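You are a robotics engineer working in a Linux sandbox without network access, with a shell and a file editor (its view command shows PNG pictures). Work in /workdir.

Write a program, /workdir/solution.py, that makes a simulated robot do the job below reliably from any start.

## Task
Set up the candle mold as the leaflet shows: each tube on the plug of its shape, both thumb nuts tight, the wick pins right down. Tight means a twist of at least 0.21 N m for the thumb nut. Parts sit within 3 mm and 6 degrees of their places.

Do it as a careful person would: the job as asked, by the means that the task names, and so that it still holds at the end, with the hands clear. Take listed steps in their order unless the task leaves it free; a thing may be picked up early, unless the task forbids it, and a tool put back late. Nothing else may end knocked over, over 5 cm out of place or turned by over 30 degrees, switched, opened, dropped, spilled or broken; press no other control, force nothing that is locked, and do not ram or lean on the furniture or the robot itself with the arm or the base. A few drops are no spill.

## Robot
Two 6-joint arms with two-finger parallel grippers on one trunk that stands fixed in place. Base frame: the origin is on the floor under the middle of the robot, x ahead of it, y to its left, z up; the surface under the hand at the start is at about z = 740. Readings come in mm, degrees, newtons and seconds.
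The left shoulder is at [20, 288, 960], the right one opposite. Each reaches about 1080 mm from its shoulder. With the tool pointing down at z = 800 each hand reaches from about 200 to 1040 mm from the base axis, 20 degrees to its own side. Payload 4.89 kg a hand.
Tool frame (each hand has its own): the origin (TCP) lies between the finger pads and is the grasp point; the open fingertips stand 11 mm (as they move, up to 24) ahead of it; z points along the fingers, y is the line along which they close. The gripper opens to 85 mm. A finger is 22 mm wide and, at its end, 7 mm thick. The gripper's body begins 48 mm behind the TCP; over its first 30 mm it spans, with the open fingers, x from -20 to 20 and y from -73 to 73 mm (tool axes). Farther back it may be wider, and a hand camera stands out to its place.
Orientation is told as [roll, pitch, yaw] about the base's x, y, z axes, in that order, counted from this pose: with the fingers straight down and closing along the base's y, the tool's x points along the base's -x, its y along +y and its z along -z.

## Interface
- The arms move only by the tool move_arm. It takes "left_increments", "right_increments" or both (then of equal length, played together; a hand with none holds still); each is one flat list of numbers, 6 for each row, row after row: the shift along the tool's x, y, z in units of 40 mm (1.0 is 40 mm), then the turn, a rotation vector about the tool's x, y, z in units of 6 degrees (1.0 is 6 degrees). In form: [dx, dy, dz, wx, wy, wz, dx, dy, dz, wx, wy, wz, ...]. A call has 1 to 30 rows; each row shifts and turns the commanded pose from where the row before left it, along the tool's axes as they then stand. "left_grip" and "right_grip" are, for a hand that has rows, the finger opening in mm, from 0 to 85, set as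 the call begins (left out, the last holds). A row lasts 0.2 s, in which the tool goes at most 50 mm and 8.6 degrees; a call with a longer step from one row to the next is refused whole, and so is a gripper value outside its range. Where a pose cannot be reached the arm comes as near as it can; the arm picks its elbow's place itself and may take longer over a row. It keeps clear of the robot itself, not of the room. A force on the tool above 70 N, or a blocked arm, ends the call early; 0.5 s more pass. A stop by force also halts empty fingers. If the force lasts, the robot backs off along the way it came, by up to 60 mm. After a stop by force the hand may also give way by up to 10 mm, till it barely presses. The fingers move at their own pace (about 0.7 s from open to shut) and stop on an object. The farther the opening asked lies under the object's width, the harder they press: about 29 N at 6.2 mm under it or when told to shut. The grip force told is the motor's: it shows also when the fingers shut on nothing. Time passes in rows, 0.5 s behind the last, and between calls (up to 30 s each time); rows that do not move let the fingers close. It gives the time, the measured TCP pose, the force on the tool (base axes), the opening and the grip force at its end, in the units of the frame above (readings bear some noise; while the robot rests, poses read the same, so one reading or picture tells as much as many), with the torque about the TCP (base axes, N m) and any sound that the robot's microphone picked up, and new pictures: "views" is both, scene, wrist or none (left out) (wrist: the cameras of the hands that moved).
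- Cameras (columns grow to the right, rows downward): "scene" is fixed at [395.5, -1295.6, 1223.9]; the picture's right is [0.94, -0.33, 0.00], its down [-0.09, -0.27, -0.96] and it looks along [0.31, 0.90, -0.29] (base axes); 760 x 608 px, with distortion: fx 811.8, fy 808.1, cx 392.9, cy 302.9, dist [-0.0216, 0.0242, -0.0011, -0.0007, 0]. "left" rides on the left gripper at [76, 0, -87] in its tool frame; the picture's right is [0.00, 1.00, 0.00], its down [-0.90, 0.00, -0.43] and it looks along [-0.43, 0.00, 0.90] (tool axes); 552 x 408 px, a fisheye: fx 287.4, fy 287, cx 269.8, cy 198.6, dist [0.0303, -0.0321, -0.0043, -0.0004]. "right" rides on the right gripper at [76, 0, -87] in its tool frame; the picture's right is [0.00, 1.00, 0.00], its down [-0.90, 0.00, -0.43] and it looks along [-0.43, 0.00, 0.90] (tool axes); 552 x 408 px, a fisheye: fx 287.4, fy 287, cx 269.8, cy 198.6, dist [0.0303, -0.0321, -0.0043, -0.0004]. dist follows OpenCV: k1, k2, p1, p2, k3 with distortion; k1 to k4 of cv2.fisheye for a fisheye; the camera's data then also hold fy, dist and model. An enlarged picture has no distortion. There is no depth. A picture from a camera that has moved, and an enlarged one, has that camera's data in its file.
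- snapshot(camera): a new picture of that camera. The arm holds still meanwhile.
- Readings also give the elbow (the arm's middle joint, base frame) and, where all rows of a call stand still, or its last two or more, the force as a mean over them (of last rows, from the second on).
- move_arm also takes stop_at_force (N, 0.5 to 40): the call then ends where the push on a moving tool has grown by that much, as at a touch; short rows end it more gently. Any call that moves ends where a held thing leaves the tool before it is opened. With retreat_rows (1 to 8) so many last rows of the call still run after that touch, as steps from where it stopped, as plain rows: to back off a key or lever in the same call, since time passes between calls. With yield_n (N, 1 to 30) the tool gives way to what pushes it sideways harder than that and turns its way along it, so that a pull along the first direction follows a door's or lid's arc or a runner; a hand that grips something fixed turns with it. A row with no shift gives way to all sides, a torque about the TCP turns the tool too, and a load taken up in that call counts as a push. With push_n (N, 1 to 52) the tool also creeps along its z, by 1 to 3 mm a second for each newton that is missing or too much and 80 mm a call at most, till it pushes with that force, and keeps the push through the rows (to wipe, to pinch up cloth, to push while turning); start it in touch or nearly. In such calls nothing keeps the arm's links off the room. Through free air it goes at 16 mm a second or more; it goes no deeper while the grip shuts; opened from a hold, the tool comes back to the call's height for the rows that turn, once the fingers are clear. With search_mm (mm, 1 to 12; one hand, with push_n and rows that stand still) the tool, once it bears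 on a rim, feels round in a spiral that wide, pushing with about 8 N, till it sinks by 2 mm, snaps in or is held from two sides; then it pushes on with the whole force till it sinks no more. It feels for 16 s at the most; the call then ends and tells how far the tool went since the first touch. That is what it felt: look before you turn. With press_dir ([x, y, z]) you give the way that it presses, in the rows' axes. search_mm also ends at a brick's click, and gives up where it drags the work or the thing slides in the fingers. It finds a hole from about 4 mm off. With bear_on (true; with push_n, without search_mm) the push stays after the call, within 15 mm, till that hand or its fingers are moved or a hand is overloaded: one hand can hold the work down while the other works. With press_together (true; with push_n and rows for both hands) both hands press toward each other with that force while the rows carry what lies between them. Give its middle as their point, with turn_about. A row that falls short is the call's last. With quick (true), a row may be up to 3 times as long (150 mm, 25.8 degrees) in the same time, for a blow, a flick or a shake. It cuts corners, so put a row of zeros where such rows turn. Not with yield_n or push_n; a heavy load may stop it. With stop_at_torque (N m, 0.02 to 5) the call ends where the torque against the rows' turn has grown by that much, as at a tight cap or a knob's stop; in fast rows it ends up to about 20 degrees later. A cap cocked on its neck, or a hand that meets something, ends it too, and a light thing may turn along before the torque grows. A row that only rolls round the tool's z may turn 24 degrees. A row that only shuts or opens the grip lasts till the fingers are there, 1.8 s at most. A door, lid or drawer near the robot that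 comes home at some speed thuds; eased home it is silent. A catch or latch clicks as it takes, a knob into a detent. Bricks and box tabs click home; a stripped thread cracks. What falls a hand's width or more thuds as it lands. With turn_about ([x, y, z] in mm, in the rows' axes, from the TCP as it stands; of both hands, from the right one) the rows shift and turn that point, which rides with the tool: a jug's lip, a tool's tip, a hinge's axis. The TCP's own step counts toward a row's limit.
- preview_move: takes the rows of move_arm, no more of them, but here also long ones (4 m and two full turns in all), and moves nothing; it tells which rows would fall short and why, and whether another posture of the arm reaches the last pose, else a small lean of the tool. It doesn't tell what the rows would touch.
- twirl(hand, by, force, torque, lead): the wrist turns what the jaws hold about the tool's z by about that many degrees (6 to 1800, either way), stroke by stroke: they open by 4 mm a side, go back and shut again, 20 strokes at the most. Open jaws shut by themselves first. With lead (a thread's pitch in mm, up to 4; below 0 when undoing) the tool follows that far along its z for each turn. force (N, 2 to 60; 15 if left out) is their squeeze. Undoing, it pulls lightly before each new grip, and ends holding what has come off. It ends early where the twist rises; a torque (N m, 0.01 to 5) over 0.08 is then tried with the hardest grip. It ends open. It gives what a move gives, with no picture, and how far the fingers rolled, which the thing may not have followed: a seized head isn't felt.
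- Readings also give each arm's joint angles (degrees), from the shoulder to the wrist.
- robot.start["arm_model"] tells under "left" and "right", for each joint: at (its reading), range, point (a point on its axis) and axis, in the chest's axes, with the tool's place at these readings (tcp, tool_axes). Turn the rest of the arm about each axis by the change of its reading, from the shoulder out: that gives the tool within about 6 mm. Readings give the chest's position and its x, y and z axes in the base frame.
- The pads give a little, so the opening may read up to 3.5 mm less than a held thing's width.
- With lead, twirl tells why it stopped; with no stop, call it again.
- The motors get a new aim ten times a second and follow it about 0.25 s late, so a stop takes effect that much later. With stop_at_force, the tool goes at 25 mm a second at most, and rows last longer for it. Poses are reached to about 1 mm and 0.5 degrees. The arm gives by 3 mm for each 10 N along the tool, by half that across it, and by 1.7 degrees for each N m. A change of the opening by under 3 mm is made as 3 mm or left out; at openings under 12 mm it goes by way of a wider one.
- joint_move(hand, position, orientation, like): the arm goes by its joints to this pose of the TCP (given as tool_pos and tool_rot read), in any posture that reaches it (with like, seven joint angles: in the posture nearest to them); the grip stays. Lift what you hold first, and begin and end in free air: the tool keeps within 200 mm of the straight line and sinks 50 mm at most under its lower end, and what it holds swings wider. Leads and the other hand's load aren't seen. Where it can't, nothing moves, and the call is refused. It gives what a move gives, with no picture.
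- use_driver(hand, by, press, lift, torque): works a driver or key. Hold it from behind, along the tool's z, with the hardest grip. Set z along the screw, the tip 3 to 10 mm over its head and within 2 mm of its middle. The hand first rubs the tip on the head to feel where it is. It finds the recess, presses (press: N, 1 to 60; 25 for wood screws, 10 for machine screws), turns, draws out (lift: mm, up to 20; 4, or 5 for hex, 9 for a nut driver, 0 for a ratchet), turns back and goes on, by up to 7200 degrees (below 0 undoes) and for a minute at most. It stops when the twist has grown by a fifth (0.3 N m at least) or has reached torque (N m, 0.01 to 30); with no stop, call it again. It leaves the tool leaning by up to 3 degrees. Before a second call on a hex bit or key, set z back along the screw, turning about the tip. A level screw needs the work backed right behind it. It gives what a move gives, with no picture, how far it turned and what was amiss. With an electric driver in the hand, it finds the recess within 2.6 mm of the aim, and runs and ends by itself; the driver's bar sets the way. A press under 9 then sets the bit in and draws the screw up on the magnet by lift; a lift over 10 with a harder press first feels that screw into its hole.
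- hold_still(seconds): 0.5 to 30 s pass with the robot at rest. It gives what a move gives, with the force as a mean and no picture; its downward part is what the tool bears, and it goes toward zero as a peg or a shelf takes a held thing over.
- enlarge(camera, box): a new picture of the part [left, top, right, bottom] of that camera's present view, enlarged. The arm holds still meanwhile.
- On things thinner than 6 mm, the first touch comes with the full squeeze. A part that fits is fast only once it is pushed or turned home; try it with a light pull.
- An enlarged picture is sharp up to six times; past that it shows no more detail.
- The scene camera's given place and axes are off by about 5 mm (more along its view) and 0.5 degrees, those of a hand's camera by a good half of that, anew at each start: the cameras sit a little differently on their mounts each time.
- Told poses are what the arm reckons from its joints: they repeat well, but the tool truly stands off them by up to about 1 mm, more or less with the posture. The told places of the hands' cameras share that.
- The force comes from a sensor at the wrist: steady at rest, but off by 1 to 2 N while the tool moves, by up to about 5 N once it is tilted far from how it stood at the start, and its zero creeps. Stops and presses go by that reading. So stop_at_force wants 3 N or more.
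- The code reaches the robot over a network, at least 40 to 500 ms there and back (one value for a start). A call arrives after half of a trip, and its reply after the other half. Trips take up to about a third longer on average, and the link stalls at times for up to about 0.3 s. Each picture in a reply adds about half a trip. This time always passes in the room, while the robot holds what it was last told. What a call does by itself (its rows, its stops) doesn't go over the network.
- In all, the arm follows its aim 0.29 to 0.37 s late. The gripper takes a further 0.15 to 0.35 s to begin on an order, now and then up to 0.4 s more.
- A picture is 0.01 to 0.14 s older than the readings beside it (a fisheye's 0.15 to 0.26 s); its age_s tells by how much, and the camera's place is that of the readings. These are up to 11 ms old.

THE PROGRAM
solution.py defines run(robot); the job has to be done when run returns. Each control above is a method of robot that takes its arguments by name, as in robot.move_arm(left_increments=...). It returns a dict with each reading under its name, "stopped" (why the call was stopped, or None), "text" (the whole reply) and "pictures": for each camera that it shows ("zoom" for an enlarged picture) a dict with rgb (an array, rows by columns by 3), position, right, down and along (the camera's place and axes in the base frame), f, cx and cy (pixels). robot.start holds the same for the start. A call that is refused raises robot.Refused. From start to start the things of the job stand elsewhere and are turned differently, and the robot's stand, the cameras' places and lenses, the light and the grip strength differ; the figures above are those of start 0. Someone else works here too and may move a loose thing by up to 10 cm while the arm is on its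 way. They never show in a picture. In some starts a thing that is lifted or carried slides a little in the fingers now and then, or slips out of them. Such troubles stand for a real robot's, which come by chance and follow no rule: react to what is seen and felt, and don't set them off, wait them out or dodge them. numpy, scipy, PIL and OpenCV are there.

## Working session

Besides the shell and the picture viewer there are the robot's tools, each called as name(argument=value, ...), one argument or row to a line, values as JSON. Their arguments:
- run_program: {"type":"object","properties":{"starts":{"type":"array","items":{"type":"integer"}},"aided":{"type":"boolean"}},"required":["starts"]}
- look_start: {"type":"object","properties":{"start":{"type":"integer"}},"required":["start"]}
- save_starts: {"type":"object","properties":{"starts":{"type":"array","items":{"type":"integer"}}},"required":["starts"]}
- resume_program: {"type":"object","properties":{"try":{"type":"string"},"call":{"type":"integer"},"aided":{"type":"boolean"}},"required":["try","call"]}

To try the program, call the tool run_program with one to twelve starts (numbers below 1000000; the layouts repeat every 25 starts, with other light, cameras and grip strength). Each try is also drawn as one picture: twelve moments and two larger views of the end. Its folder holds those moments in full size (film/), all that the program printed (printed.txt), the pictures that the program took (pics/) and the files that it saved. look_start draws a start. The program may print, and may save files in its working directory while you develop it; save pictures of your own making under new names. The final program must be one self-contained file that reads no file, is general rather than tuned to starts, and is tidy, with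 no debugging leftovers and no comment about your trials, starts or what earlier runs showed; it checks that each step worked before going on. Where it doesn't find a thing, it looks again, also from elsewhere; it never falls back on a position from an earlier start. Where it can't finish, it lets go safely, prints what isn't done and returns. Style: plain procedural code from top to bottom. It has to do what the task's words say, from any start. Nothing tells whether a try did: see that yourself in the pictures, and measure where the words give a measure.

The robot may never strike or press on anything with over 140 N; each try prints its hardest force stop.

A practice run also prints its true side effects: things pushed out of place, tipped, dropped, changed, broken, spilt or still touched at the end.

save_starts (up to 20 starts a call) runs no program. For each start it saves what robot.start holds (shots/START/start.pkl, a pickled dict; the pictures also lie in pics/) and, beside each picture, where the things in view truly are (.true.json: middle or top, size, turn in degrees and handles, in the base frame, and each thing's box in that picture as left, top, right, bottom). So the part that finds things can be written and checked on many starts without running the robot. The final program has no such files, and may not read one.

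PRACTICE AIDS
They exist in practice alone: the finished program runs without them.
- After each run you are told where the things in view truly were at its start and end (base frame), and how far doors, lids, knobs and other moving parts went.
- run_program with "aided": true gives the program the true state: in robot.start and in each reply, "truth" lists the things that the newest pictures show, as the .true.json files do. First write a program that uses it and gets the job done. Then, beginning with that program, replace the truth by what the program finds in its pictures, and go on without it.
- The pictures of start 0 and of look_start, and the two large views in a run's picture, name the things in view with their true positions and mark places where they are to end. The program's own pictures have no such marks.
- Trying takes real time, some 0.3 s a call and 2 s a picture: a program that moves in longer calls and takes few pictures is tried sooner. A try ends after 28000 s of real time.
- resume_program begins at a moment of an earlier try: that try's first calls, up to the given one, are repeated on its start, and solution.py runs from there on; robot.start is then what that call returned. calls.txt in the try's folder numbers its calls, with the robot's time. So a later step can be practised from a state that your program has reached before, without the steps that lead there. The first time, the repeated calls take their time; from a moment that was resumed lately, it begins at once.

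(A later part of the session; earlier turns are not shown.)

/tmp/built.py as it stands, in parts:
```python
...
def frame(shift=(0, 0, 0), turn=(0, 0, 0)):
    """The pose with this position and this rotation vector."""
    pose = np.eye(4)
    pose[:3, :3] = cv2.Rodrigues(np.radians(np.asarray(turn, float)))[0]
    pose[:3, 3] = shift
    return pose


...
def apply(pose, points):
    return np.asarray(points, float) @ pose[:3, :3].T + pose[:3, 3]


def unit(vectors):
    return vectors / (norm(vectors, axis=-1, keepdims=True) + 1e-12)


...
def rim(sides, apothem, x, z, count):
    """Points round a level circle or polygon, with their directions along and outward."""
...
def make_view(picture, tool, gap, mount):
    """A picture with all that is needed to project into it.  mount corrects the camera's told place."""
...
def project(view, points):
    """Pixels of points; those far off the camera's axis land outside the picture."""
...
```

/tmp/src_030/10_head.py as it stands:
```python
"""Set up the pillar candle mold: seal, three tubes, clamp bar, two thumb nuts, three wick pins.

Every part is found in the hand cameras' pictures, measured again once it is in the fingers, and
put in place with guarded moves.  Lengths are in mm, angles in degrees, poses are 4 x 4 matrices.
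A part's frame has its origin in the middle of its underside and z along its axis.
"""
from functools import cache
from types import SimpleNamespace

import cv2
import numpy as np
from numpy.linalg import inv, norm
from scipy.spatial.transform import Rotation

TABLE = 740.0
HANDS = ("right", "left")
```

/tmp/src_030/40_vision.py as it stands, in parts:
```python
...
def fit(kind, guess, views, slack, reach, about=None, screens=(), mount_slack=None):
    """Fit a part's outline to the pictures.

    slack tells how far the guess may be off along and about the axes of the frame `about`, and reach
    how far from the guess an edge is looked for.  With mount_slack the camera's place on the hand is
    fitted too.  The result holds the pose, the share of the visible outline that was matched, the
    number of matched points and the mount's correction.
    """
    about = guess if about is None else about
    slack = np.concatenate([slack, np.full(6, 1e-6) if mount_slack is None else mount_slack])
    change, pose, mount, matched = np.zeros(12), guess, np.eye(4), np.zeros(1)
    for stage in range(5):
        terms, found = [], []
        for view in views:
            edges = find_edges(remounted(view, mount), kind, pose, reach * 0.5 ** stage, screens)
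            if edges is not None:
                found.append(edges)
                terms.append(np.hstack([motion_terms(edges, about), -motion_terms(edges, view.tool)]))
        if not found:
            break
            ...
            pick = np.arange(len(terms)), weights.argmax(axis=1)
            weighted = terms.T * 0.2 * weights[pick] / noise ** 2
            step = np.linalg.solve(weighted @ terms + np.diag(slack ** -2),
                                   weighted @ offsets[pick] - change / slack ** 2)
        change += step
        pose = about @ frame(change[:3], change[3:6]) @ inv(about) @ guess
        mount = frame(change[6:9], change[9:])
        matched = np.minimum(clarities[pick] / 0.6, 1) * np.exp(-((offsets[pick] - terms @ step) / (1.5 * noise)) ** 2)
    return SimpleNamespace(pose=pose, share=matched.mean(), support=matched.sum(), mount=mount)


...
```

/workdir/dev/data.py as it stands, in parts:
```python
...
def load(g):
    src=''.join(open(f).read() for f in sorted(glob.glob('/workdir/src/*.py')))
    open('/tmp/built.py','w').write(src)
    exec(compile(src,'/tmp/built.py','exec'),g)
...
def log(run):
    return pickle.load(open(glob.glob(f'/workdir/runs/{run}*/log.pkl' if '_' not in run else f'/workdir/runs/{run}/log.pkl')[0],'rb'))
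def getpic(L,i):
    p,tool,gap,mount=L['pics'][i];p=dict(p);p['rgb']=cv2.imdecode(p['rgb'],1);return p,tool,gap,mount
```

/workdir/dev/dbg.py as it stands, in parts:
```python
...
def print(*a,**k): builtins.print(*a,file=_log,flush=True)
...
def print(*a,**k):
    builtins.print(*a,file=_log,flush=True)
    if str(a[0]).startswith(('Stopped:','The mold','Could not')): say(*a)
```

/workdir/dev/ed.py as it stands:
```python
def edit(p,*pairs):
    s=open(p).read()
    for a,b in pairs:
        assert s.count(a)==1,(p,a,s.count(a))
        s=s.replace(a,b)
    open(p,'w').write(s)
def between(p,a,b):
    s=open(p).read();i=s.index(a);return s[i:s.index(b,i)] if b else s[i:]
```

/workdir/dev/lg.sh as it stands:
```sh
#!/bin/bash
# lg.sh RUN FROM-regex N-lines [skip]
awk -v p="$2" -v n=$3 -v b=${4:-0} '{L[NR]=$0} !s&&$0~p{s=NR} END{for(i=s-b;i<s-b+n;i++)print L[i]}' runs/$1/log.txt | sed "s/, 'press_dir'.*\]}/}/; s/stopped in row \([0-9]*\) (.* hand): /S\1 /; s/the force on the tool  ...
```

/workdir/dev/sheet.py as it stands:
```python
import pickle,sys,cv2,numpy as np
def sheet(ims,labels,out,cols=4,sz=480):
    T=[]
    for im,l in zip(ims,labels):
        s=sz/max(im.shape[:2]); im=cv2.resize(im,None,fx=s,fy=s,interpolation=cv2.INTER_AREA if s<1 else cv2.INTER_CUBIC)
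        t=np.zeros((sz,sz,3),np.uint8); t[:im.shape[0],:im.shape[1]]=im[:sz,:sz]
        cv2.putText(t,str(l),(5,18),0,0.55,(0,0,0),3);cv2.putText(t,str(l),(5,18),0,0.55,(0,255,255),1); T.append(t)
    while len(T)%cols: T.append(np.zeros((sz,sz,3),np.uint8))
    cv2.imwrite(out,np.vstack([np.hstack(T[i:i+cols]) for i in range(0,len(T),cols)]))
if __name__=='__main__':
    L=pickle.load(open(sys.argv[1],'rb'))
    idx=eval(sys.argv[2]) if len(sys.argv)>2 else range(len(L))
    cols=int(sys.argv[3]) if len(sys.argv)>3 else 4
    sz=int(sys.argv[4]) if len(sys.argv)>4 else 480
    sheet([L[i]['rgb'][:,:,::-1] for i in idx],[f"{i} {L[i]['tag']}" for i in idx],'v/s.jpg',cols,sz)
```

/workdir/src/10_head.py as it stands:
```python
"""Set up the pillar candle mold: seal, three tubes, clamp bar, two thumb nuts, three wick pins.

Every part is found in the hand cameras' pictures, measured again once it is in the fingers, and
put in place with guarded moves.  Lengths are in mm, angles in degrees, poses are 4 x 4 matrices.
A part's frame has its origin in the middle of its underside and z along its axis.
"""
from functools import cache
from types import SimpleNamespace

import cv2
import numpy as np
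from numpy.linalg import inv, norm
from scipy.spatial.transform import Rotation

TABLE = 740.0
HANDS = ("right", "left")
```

View /workdir/v/s.jpg

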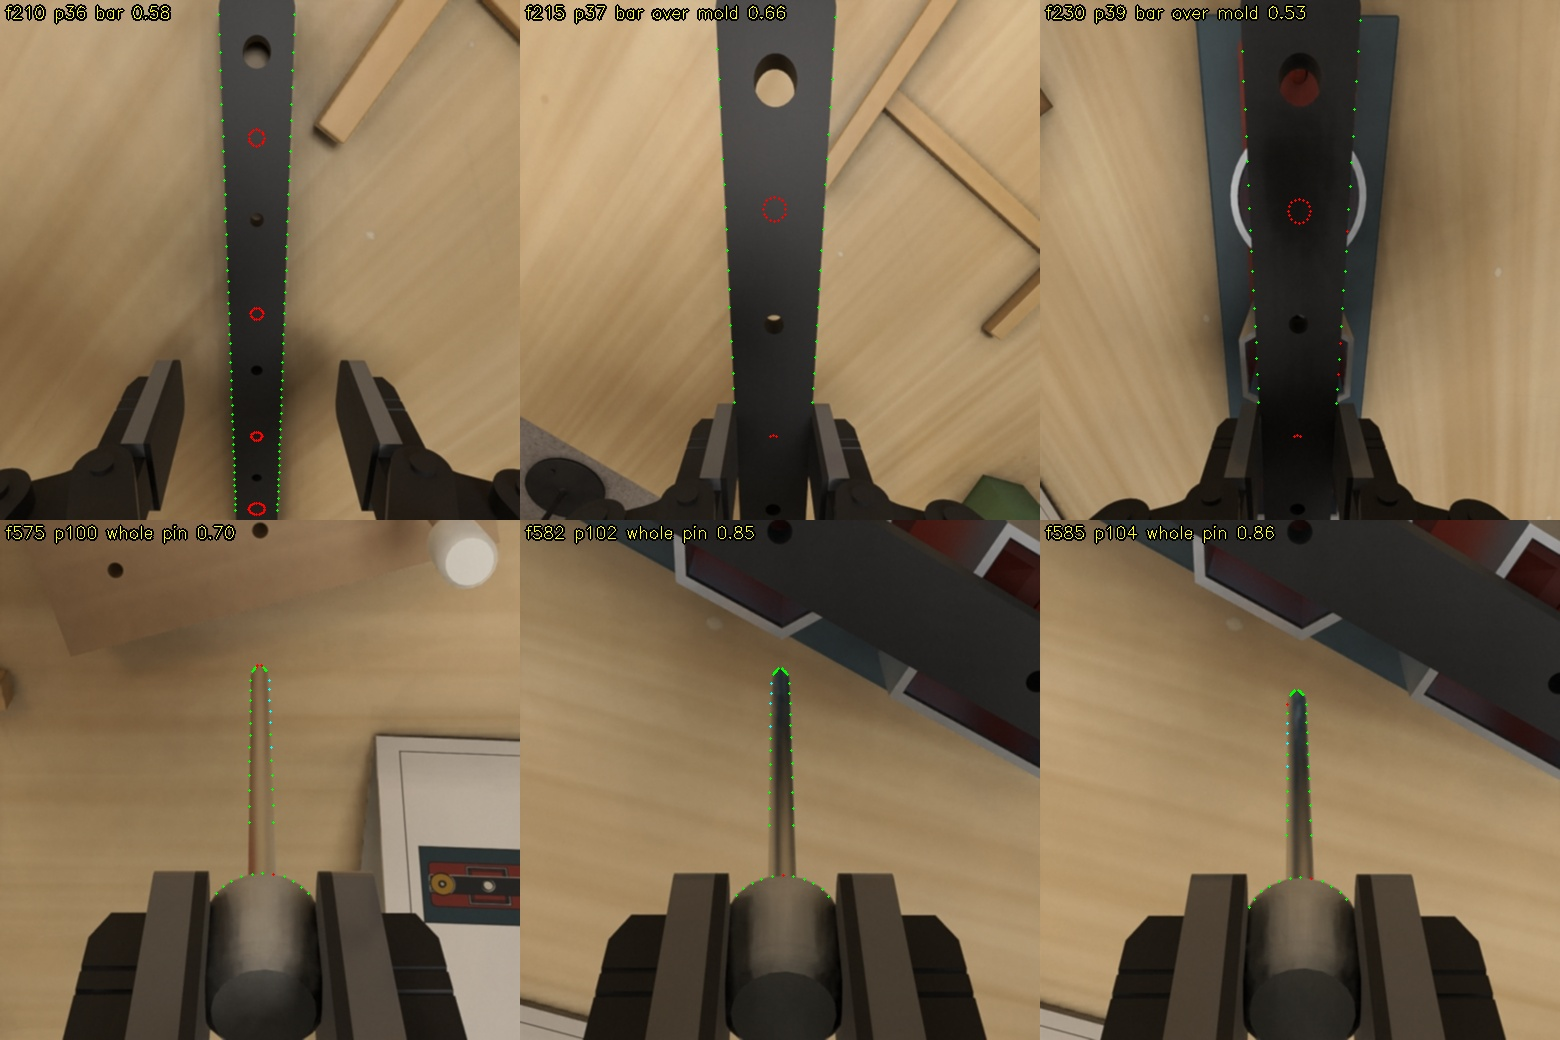

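```bash
cd /workdir && cat > /tmp/h.py <<'E'
import sys;sys.path.insert(0,'/workdir/dev')
from draw import *
import draw
L=log('034_start57');ims=[];lab=[]
def show(n,pose_fn,name):
    F=L['fits'][n];p,tool,gap,mount=getpic(L,F['views'][0]);v=make_view(p,tool,gap,mount)
    pose=pose_fn(F['pose'],tool,v);im=np.clip(v.image*1.5,0,255).astype(np.uint8)[:,:,::-1]
    pts=np.vstack([rim(0,r,0,z,48)[0] for r,z in((6.1,112),(7.5,109.5),(7.5,95),(6.1,93))]);u=project(v,apply(pose,pts))
    c=u.mean(0);h=np.ptp(u,axis=0).max()*.62;lo=(c-h).astype(int);k=520/(2*h)
    im=cv2.warpAffine(im,np.float32([[k,0,-lo[0]*k],[0,k,-lo[1]*k]]),(520,520),flags=cv2.INTER_CUBIC)
    for i,q in enumerate((u-lo)*k): cv2.circle(im,(int(q[0]),int(q[1])),1,[(0,255,0),(0,0,255),(255,0,0),(0,255,255)][i//48],-1)
    ims.append(im);lab.append(name);print(name,(inv(tool)@pose)[:3,2:].T.round(2),v.image.shape,v.focal)
def along(s):
    def f(pose,tool,v):
        e=v.camera[:3,3];h=apply(pose,(0,0,93));t=pose[:3,3];h2=h+unit(h-e)*s
        d=unit(t-e);b=d@(h2-e);t2=e+d*(b+np.sqrt(b*b-norm(h2-e)**2+93**2))
        return frame(t2,np.degrees(np.cross(pose[:3,2],unit(h2-t2))))@frame(-t)@pose
    return f
show(582,along(0),'582 as fit');show(582,along(-8),'582 nearer');show(548,along(0),'548 other pin')
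sheet(ims,lab,'/workdir/v/s.jpg',3,520)
E
grep "whole pin" runs/034_start57/log.txt | head -2 | cut -c1-120; N=$(grep "whole pin" runs/034_start57/log.txt | sed -n 2p | sed 's/.*#\([0-9]*\).*/\1/'); sed -i "s/show(548/show($N/" /tmp/h.py; python3 /tmp/h.py
```

```text
    fit#545 whole pin pics[95] share 0.87 [ 938.67 -302.27  899.21   -0.8    -3.21   -0.01] d [-0.49  0.1   0.26  0.    
    fit#549 whole pin pics[97] share 0.85 [ 777.17 -108.13  858.75    0.1     0.15   17.11] d [-0.3   0.28 -0.51 -0.    
582 as fit [[ -0.02  -0.    -1.  ]
 [ -2.16   0.25 127.45]] (552, 552, 3) [1054.6 1054.6]
582 nearer [[  0.    -0.    -1.  ]
 [  0.31   0.2  120.9 ]] (552, 552, 3) [1054.6 1054.6]
548 other pin [[ -0.01   0.    -1.  ]
 [  0.8    0.39 120.45]] (552, 552, 3) [1054.6 1054.6]
```

View /workdir/v/s.jpg

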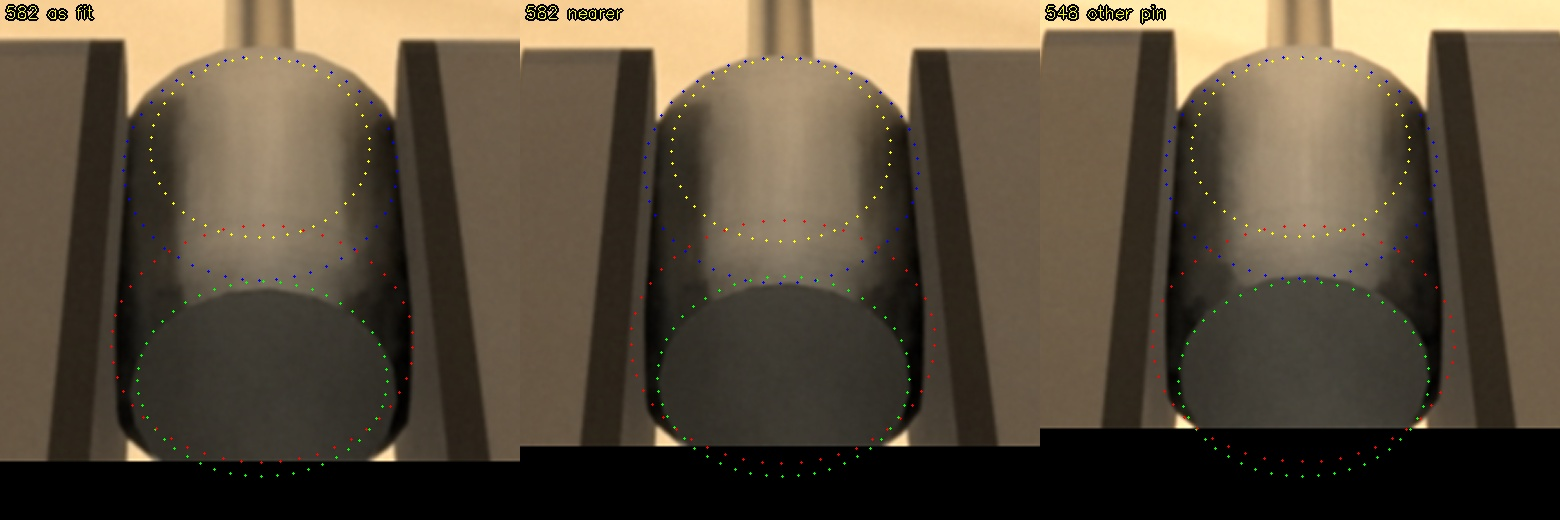

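```bash
cd /workdir && python3 -c "
import json,glob
f=glob.glob('shots/0/**/*right*.true.json',recursive=True)[0];d=json.load(open(f));d=d if isinstance(d,list) else d.get('things',d)
print([t for t in d if 'pin' in str(t.get('name',''))][:1])"; dev/lg.sh 034_start64 'pin did not go' 42 19 | grep -v push_n;  dev/lg.sh 034_start56 'pin does not sit' 14 9; dev/lg.sh 034_start67 'pin does not sit' 14 9
```

```text
[{'name': 'wick pin', 'centre': [903.0, -157.0, 802.0], 'size': [15.0, 15.0, 112.0], 'yaw': -67.0, 'tilt': 2, 'foot_top_z': [746.0, 858.0], 'box': [318, 330, 337, 369]}]
pin grip 3.9 right 15.0 [917.68 -222.39 866. 179.95 0.53 180. ]
 fit#569 pin pics[80] share 0.80 [917.82 -225.75 746.18 -1.55 0.04 -0.01] d [-0.96 -3.46 0.39 -1.6 0.57 -0.01]
 t945 right {'right_grip': 0.0} [918.1, -223.3, 866.5] F [-0.1, 1.2, 0.5] M [-0.16, 0.02, 0.02] gap 14.8 26.0 
 fit#571 whole pin pics[81] share 0.92 [924.13 -223.82 898.67 -0.28 -2.94 -0.21] d [-1.96 0.39 -0.18 0.62 0.96 0. ]
 in hand [1.96 0.39 120.38 -179.38 -0.96 180. ] gap 14.8 25.7
 fit#573 bar pics[82] share 0.83 [680.41 101.6 839.03 -0.01 -0.01 -90.39] d [0.28 -0.21 0.03 -0.01 -0.01 -0.36]
 fit#583 whole pin pics[83] share 0.63 [709.09 198.35 859.05 -0.22 -5.96 44.77] d [10.28 -0.31 -0.47 -0.13 -5.92 0.07]
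 in hand [-8.32 0.09 121.03 -179.51 4.96 179.99] gap 14.8 25.5
 hover [-69.47 -0.56 119.19 -0.11 0.03 135.15]
 t980 right {'saf': 5} [681.4, 173.6, 970.8] F [-0.8, 1.5, 0.4] M [-0.14, -0.1, 0.03] gap 14.8 26.5 S2 
 t988 right {'saf': 5} [680.4, 173.5, 970.1] F [-0.7, 1.2, 0.3] M [-0.15, -0.06, 0.03] gap 14.8 26.1 S2 
 t995 right {'saf': 5} [680.9, 173.5, 970.0] F [-0.3, 1.2, 1.1] M [-0.08, -0.03, 0.02] gap 14.8 25.1 S2 
 t1003 right {'saf': 5} [680.6, 173.8, 969.8] F [-0.1, 1.7, 1.2] M [-0.21, 0.0, 0.01] gap 14.8 25.6 S2 
 t1010 right {'saf': 5} [681.1, 173.9, 969.6] F [-0.5, 1.5, 0.9] M [-0.11, -0.07, 0.03] gap 14.8 26.5 S2 
 touch False [-70.02 -0.41 108.29 -0.11 -0.07 135.15]
 TROUBLE t1012 n414 the wick pin did not go down
== mark 416 pin t=1016 real=954
 fit#600 bar pics[84] share 0.88 [680.69 101.8 838.99 -0. -0. -90.37] d [-0.22 0.29 -0.01 -0. -0. 0.02]
 fit#612 whole pin pics[85] share 0.55 [645.33 191.76 855.34 0.09 -5.77 149.69] d [12.64 1.15 -4.23 0.5 -5.52 -0.03]
 in hand [-21.27 1.27 124.13 -179. 10.47 -179.93] gap 14.8 25.3
 hover [-70.07 0.26 118.77 0.39 -0.07 -119.99]
 t1036 right {'saf': 5} [680.8, 172.8, 890.5] F [0.4, 2.1, -0.2] M [-0.28, 0.08, -0.03] gap 14.4 25.6 S11 
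 touch True [-70.07 3.45 17. -0.1 0.43 -119.9 ]
 t1046 right {'right_grip': 26.4} [682.0, 172.1, 882.8] F [0.2, 1.6, 0.0] M [-0.19, 0.06, 0.0] gap 26.4 0.0 
 fit#625 pin pics[86] share 0.09 [680.88 172.08 761.64 0.05 0.19 149.63] d [0.36 -0.11 3.65 0.05 0.19 0. ]
 TROUBLE t1048 n429 the wick pin does not sit in its place
== mark 431 pin t=1051 real=988
 found pin:table pin:table pin:table
pin grip 7.2 right 15.0 [911.38 -122.93 866.79 -179.74 7.08 -164.97]
 fit#1175 pin pics[93] share 0.61 [914.02 -125.66 744.87 -1.49 0.03 0.01] d [2.05 -2.33 -0.67 -1.01 -0.8 0.01]
 t1132 right {'right_grip': 0.0} [911.7, -123.2, 866.3] F [0.6, 1.0, 0.2] M [-0.12, 0.13, 0.02] gap 14.8 25.5 
 fit#1195 whole pin pics[94] share 0.77 [913.85 -126.16 896.18 -1.67 2.09 -0.17] d [-0.87 -0.36 -2.92 -0.32 2.04 -0.04]
 in hand [15.81 -0.12 123.14 177.58 -9.77 -164.74] gap 14.8 25.7
 fit#1198 bar pics[95] share 0.76 [680.05 102.15 838.98 0. 0. -90.31] d [0.95 -1.24 -0.02 0. 0. -0.22]
 fit#1200 whole pin pics[96] share 0.87 [708.47 171.59 859.29 -0.19 0.07 -15.63] d [0.4 -0.4 0.01 -0.07 -0.06 -0.05]
 in hand [15.52 -0.61 123.18 177.49 -9.71 -164.7 ] gap 14.8 25.4
 hover [-69.79 -0.44 119.71 -0.19 0.07 75.17]
 in hand [-2.98 -0.38 123.71 -179.87 0.51 -164.99] gap 14.8 23.9
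 hover [69.69 0.2 118.28 -0.1 -0.06 -29.95]
 t818 right {'saf': 5} [752.6, -67.8, 886.2] F [0.9, -0.9, 1.3] M [0.13, -0.01, -0.02] gap 14.8 23.2 S11 
 t824 right {'push_n': 4} [752.8, -67.8, 885.7] F [2.7, -0.9, 2.9] M [-0.06, -0.01, 0.0] gap 14.8 23.4 
 t825 right {'saf': 12} [753.2, -67.4, 884.3] F [1.3, -0.2, 2.2] M [-0.03, 0.1, 0.0] gap 14.8 24.0 S1 
 t831 right {'push_n': 4} [753.2, -67.5, 883.9] F [3.1, -0.3, 3.5] M [-0.08, 0.04, 0.0] gap 14.4 23.9 
 touch True [71.76 -0.6 19.09 0.1 -0.42 -29.95]
 t834 right {'right_grip': 26.4} [753.2, -67.6, 882.9] F [0.1, -0.6, 0.5] M [0.08, 0.01, -0.01] gap 26.5 0.0 
 fit#478 pin pics[84] share 0.59 [754.01 -67.86 762.41 -0.08 -0.05 -4.35] d [-0.02 -0.18 4.41 -0.07 -0.05 0. ]
 TROUBLE t836 n401 the wick pin does not sit in its place
== mark 403 pin t=839 real=880
pin grip 2.9 right 15.0 [753.92 -67.69 882.61 -179.91 0.03 -169.35]
 fit#480 pin pics[85] share 0.78 [755.04 -68.22 762.62 -0.36 -0.7 -4.35] d [1.05 -0.28 0.21 -0.28 -0.65 0. ]
 t848 right {'right_grip': 0.0} [753.7, -67.1, 883.1] F [0.5, -1.1, 1.2] M [0.15, 0.07, 0.01] gap 14.4 23.4 
 fit#561 bar pics[85] share 0.85 [687.92 -98.77 839.03 -0. -0. -63.23] d [0.07 0.49 0.03 -0. -0. -0.02]
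 fit#563 whole pin pics[86] share 0.89 [715.7 -93.39 858. -0.18 -0.19 11.8 ] d [0.14 0.23 -0.58 -0.08 -0.11 0.03]
 in hand [14.52 -0.26 124.8 179.23 -9.11 180. ] gap 14.8 21.9
 hover [-0.49 -0.09 118.95 0.12 0.11 75.07]
 t796 right {'saf': 5} [683.2, -100.8, 888.6] F [0.4, 0.4, -0.1] M [-0.06, -0.05, 0.01] gap 14.8 21.9 S11 
 t802 right {'push_n': 4} [683.4, -100.6, 887.8] F [1.6, 0.3, 3.7] M [-0.18, 0.0, 0.0] gap 14.8 21.7 
 touch True [-0.15 1.36 19.68 -0.08 -0.29 75.04]
 t804 right {'right_grip': 26.8} [683.4, -100.5, 885.2] F [-0.2, 0.5, 0.1] M [-0.09, -0.04, 0.01] gap 26.7 0.1 
 fit#566 pin pics[87] share 0.46 [688.17 -98.7 761.76 -0.03 0.1 11.77] d [0.26 0.02 3.74 -0.03 0.1 -0. ]
 TROUBLE t806 n433 the wick pin does not sit in its place
== mark 435 pin t=808 real=837
pin grip 3.2 left 15.0 [688.36 -98.59 881.96 -179.9 -0.05 146.77]
 fit#567 pin pics[88] share 0.80 [687.62 -97.47 765.92 1.03 -2.69 11.75] d [-0.29 1.31 4.16 1.06 -2.79 -0.03]
 t824 left {'left_grip': 0.0} [683.5, -100.7, 885.6] F [0.2, 0.8, 0.5] M [0.02, -0.03, -0.01] gap 14.4 22.3 
```

```bash
cd /workdir && python3 dev/draw.py 034_start64 "[571,583,612]"; grep -h "whole pin" runs/034*/log.txt | awk '{print $6}' | sort -n | tr '\n' ' '; echo; grep -h -A1 "whole pin" runs/034*/log.txt | grep -B1 "in hand" | grep "in hand" | sed 's/.*\[//' | awk '{printf "%.0f ", $3}'
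```

```text
0.52 0.55 0.62 0.63 0.69 0.70 0.70 0.73 0.74 0.74 0.74 0.75 0.75 0.75 0.76 0.76 0.76 0.76 0.77 0.77 0.77 0.77 0.78 0.79 0.79 0.80 0.80 0.80 0.80 0.81 0.81 0.82 0.82 0.82 0.82 0.83 0.84 0.84 0.84 0.84 0.84 0.84 0.85 0.85 0.86 0.86 0.87 0.87 0.87 0.87 0.87 0.88 0.88 0.88 0.88 0.88 0.89 0.89 0.89 0.89 0.89 0.90 0.90 0.90 0.90 0.90 0.91 0.91 0.91 0.91 0.91 0.91 0.92 0.92 0.92 0.92 0.93 0.93 0.94 0.94 0.95 
120 120 120 120 121 124 123 123 120 120 127 127 128 127 123 123 -24 99 102 120 120 120 120 120 120 120 120 120 120 121 121 120 121 124 124 121 121 124 124 120 120 120 120 121 121 121 121 116 117 120 121 124 123 123 120 121 120 120 121 121 121 121 120 120 121 122 124 124 123 126 28 100 97 120 120 124 125 120 120 120 120 
```

View /workdir/v/s.jpg

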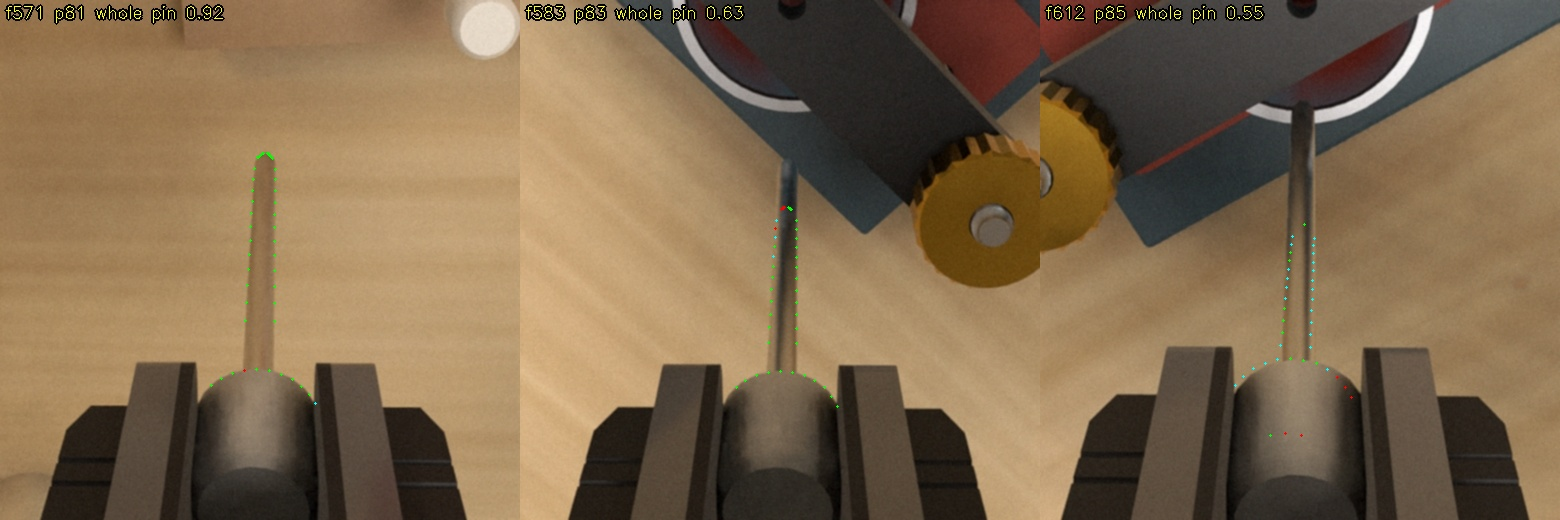

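```bash
cd /workdir && python3 - <<'E'
import sys;sys.path.insert(0,'dev')
from ed import *
edit('src/10_head.py',('from scipy.spatial','from scipy.linalg import eigvalsh\nfrom scipy.spatial'))
edit('src/40_vision.py',('''    fitted too.  The result holds the pose, the share of the visible outline that was matched, the
    number of matched points and the mount's correction.
''','''    fitted too.  The result holds the pose, the number of matched points, their share of the visible
    outline, that share again in the direction of motion where it is least, and the mount's correction.
'''),
('''    change, pose, mount, matched = np.zeros(12), guess, np.eye(4), np.zeros(1)
''','''    change, pose, mount, matched, firmness = np.zeros(12), guess, np.eye(4), np.zeros(1), 0.0
'''),
('''    return SimpleNamespace(pose=pose, share=matched.mean(), support=matched.sum(), mount=mount)
''','''        levers = terms * slack / noise[:, None]
        firmness = eigvalsh(levers.T * matched @ levers + 10 * np.eye(12), levers.T @ levers + 10 * np.eye(12))[0]
    return SimpleNamespace(pose=pose, support=matched.sum(), share=matched.mean(), firmness=firmness, mount=mount)
'''))
E
cat > dev/t_firm.py <<'E'
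import sys,re,glob;sys.path.insert(0,'/workdir/dev')
from data import *
load(globals())
from collections import defaultdict
D=defaultdict(list)
for d in sorted(glob.glob('/workdir/runs/'+sys.argv[1])):
    r=d.split('/')[-1];L=log(r);lines=open(d+'/log.txt').read().split('\n')
    for i,l in enumerate(lines):
        m=re.search(r'fit#(\d+) ',l)
        if not m: continue
        F=L['fits'][int(m[1])];vs=[make_view(*getpic(L,j)) for j in F['views']]
        M=fit(F['kind'],F['guess'],vs,F['slack'],F['reach'],F['about'],F['screens'],F['mount_slack'])
        ctx='hand' if 'in hand' in lines[i+1] else 'nut' if ' left ' in lines[i+1][:8] else 'loose' if F['pose'][2,3]<753 and F['kind']!='base' else 'mold'
        D[F['kind'],ctx].append((round(M.firmness,2),round(M.share,2),r[-2:],int(m[1])))
for k in sorted(D):
    a=sorted(D[k]);print(k,len(a),'med',a[len(a)//2][0],' '.join(f'{f:.2f}/{s:.2f}@{r}#{n}' for f,s,r,n in a[:int(sys.argv[2])]))
E
python3 dev/t_firm.py '034*' 9
```

```text
('bar', 'loose') 14 med 0.87 0.00/0.58@57#210 0.00/0.59@57#329 0.00/0.62@57#272 0.48/0.78@65#342 0.79/0.88@67#374 0.85/0.95@59#217 0.87/0.93@63#354 0.87/0.96@60#205 0.88/0.93@56#279
('bar', 'mold') 2 med 0.88 0.73/0.82@64#224 0.88/0.94@66#208
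('bar over mold', 'hand') 34 med 0.66 0.01/0.56@57#289 0.01/0.56@57#367 0.01/0.57@57#307 0.01/0.65@57#335 0.01/0.66@57#215 0.01/0.68@57#275 0.02/0.52@57#350 0.02/0.53@57#230 0.03/0.51@57#248
('bar over mold', 'mold') 53 med 0.82 0.62/0.78@64#1208 0.63/0.84@57#411 0.67/0.76@64#1198 0.68/0.78@64#241 0.70/0.82@67#571 0.72/0.88@63#502 0.73/0.86@56#297 0.74/0.83@62#574 0.74/0.87@65#443
('base', 'mold') 87 med 0.85 0.49/0.85@60#179 0.60/0.90@64#509 0.63/0.75@60#199 0.63/0.90@56#184 0.64/0.90@59#301 0.68/0.82@64#275 0.69/0.87@57#183 0.69/0.90@57#203 0.70/0.90@57#500
('hex', 'hand') 22 med 0.64 0.50/0.71@56#193 0.51/0.88@67#355 0.57/0.84@63#336 0.58/0.89@59#199 0.59/0.79@56#231 0.61/0.81@65#321 0.62/0.84@66#190 0.63/0.85@64#205 0.63/0.88@60#188
('hex', 'loose') 13 med 0.47 0.00/0.00@63#193 0.01/0.13@65#184 0.26/0.75@64#203 0.40/0.87@60#185 0.42/0.86@67#353 0.43/0.84@61#354 0.47/0.86@57#189 0.47/0.86@66#188 0.48/0.85@63#334
('hex', 'mold') 11 med 0.62 0.41/0.83@66#197 0.47/0.81@63#342 0.49/0.90@67#361 0.56/0.91@59#205 0.59/0.88@57#197 0.62/0.83@61#365 0.63/0.89@65#327 0.65/0.89@64#211 0.70/0.91@62#199
('nut', 'hand') 44 med 0.54 0.35/0.69@64#491 0.39/0.73@64#511 0.40/0.81@63#398 0.42/0.75@65#353 0.46/0.68@66#302 0.46/0.71@62#481 0.46/0.72@56#328 0.46/0.74@57#481 0.48/0.73@59#257
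('nut', 'loose') 25 med 0.61 0.42/0.62@60#217 0.52/0.68@57#453 0.53/0.69@62#223 0.53/0.69@66#272 0.55/0.70@56#352 0.56/0.68@64#283 0.56/0.69@61#444 0.56/0.69@63#402 0.57/0.67@56#299
('nut', 'mold') 25 med 0.62 0.00/0.01@62#333 0.03/0.05@60#287 0.04/0.04@64#315 0.52/0.76@66#340 0.53/0.77@57#503 0.55/0.78@60#267 0.56/0.77@62#273 0.57/0.77@61#532 0.57/0.78@67#435
('nut', 'nut') 224 med 0.65 0.50/0.75@65#379 0.51/0.69@59#337 0.52/0.66@63#472 0.52/0.66@65#429 0.52/0.69@63#470 0.52/0.77@66#352 0.53/0.66@64#563 0.53/0.70@65#437 0.53/0.74@62#534
('pin', 'loose') 46 med 0.51 0.00/0.00@64#2908 0.00/0.00@64#4027 0.02/0.82@64#2896 0.04/0.13@64#5706 0.04/0.21@64#5163 0.06/0.20@64#1757 0.28/0.67@62#580 0.29/0.35@64#1214 0.33/0.68@65#459
('pin', 'mold') 42 med 0.11 0.00/0.00@66#462 0.00/0.07@57#591 0.03/0.09@64#625 0.05/0.08@64#4591 0.06/0.25@64#2337 0.07/0.22@64#3480 0.10/0.46@65#447 0.10/0.50@62#568 0.10/0.52@62#578
('round', 'hand') 23 med 0.7 0.59/0.85@56#182 0.61/0.82@64#199 0.62/0.79@61#347 0.62/0.80@64#195 0.65/0.84@67#349 0.65/0.87@57#185 0.65/0.87@63#188 0.67/0.88@65#180 0.69/0.80@61#351
('round', 'loose') 12 med 0.49 0.31/0.83@64#193 0.41/0.88@59#187 0.43/0.86@57#179 0.45/0.88@66#178 0.46/0.86@67#343 0.48/0.87@61#344 0.49/0.88@61#180 0.49/0.88@62#181 0.52/0.88@60#175
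('round', 'mold') 12 med 0.52 0.39/0.88@57#187 0.42/0.87@56#188 0.45/0.85@63#190 0.45/0.86@59#196 0.47/0.83@64#201 0.47/0.88@66#187 0.52/0.68@61#340 0.54/0.87@60#183 0.55/0.90@65#182
('seal', 'hand') 24 med 0.38 0.16/0.58@64#183 0.24/0.72@59#161 0.27/0.63@57#165 0.27/0.70@60#165 0.29/0.60@64#171 0.29/0.67@59#181 0.30/0.67@63#168 0.33/0.72@66#156 0.34/0.73@67#333
('seal', 'loose') 3 med 0.48 0.48/0.74@64#159 0.48/0.84@59#158 0.58/0.84@66#148
('seal', 'mold') 22 med 0.6 0.02/0.11@67#162 0.46/0.66@64#191 0.47/0.68@63#181 0.49/0.71@62#179 0.49/0.72@59#185 0.49/0.76@65#172 0.51/0.72@57#177 0.55/0.88@65#154 0.56/0.72@66#176
('square', 'hand') 22 med 0.72 0.19/0.76@56#236 0.24/0.69@56#242 0.47/0.81@64#219 0.56/0.77@62#207 0.59/0.86@60#197 0.62/0.81@64#215 0.65/0.83@66#200 0.68/0.84@60#201 0.70/0.84@67#365
('square', 'loose') 11 med 0.57 0.41/0.90@62#201 0.48/0.88@61#366 0.51/0.78@64#213 0.54/0.87@60#195 0.55/0.93@67#363 0.57/0.82@56#235 0.57/0.87@66#198 0.59/0.80@65#330 0.61/0.86@63#344
('square', 'mold') 11 med 0.45 0.27/0.77@67#372 0.30/0.80@64#222 0.30/0.87@65#337 0.32/0.78@56#276 0.35/0.81@62#209 0.45/0.81@61#374 0.49/0.86@57#207 0.52/0.84@63#352 0.53/0.86@59#215
('whole pin', 'hand') 81 med 0.66 0.18/0.63@64#583 0.21/0.62@57#1142 0.25/0.55@64#612 0.25/0.70@61#586 0.27/0.75@62#562 0.28/0.76@65#451 0.31/0.73@56#456 0.32/0.75@56#484 0.32/0.77@67#559
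```

```bash
cd /workdir && dev/lg.sh 034_start58 'seal left' 16 13; dev/lg.sh 034_start67 'seal is not in' 8 5; python3 - <<'E'
import sys;sys.path.insert(0,'/workdir/dev')
from data import *
from sheet import sheet
import glob
L=log('034_start58');ims=[cv2.imread(sorted(glob.glob('runs/034_start58/film/*'))[-1])[180:420,230:560]]
for i in (len(L['pics'])-5,len(L['pics'])-3): ims.append(getpic(L,i)[0]['rgb'][:,:,::-1].copy())
sheet(ims,['scene','a','b'],'/workdir/v/s.jpg',3,520)
E
```

```text
 found seal:table round:table hex:table square:table bar:table nut:table nut:table pin:table pin:table pin:table
== mark 34 seal t=95 real=108
seal grip 3.5 right 58.0 [708.11 -359.94 773.37 -179.97 0.07 179.15]
 fit#148 seal pics[16] share 0.81 [708.33 -360.29 753.94 -0.13 0.02 -0.84] d [0.2 -0.33 1.27 -0.1 0.09 0. ]
 t126 right {'right_grip': 51.0} [708.2, -360.3, 775.3] F [-0.6, 0.4, 2.3] M [-0.02, -0.09, 0.02] gap 52.4 5.0 
 fit#150 seal pics[17] share 0.81 [707.76 -360.38 898.49 0.04 0.09 -0.87] d [0.41 -0.03 -5.31 0.14 0.19 0.03]
 in hand [-0.41 -0.02 26.01 -179.86 -0.19 179.97] gap 52.4 4.2
 fit#152 base pics[18] share 0.90 [714.61 -52.53 740.03 0.03 0.03 8.18] d [-0.09 0.15 0.03 0.03 0.03 0.06]
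 fit#156 seal pics[19] share 0.70 [715.06 -52.53 878.94 0.22 0.34 8.07] d [-0.19 -0.31 0.05 -0.01 0.15 0.05]
 in hand [-0.23 -0.3 25.96 -179.88 -0.34 179.93] gap 52.4 4.1
 hover [0.18 0.29 139.32 -0.21 0.01 -0.11]
 t158 right {'saf': 5} [714.4, -52.1, 897.0] F [-0.5, -0.2, -0.1] M [0.03, -0.08, 0.0] gap 51.3 0.2 S2 
 TROUBLE t158 n57 the seal left the fingers
== mark 59 seal t=160 real=155
 found seal:lost round:table hex:table square:table bar:table nut:table nut:table pin:table pin:table pin:table
== mark 34 seal t=80 real=93
seal grip 3.9 right 58.0 [853.68 -396.74 773.88 -179.45 -0.09 -174.4 ]
 fit#153 seal pics[16] share 0.87 [854.14 -396.63 753.85 -0.17 -0.14 5.64] d [0.5 0.27 0.67 0.38 -0.22 0.04]
 t108 right {'right_grip': 51.0} [854.3, -396.6, 774.0] F [-0.3, -0.1, -0.4] M [0.02, -0.03, 0.01] gap 55.6 2.0 S1 the held thing left the tool; the commanded pose i
 fit#162 seal pics[17] share 0.11 [853.01 -394.64 902.92 1.08 5.54 5.61] d [-1.8 1.83 -1.08 1.38 5.14 0.24]
 TROUBLE t115 n43 the seal is not in the fingers as it should be
== mark 45 seal t=117 real=116
 found seal:table round:table hex:table square:table bar:table nut:table nut:table pin:table pin:table pin:table
```

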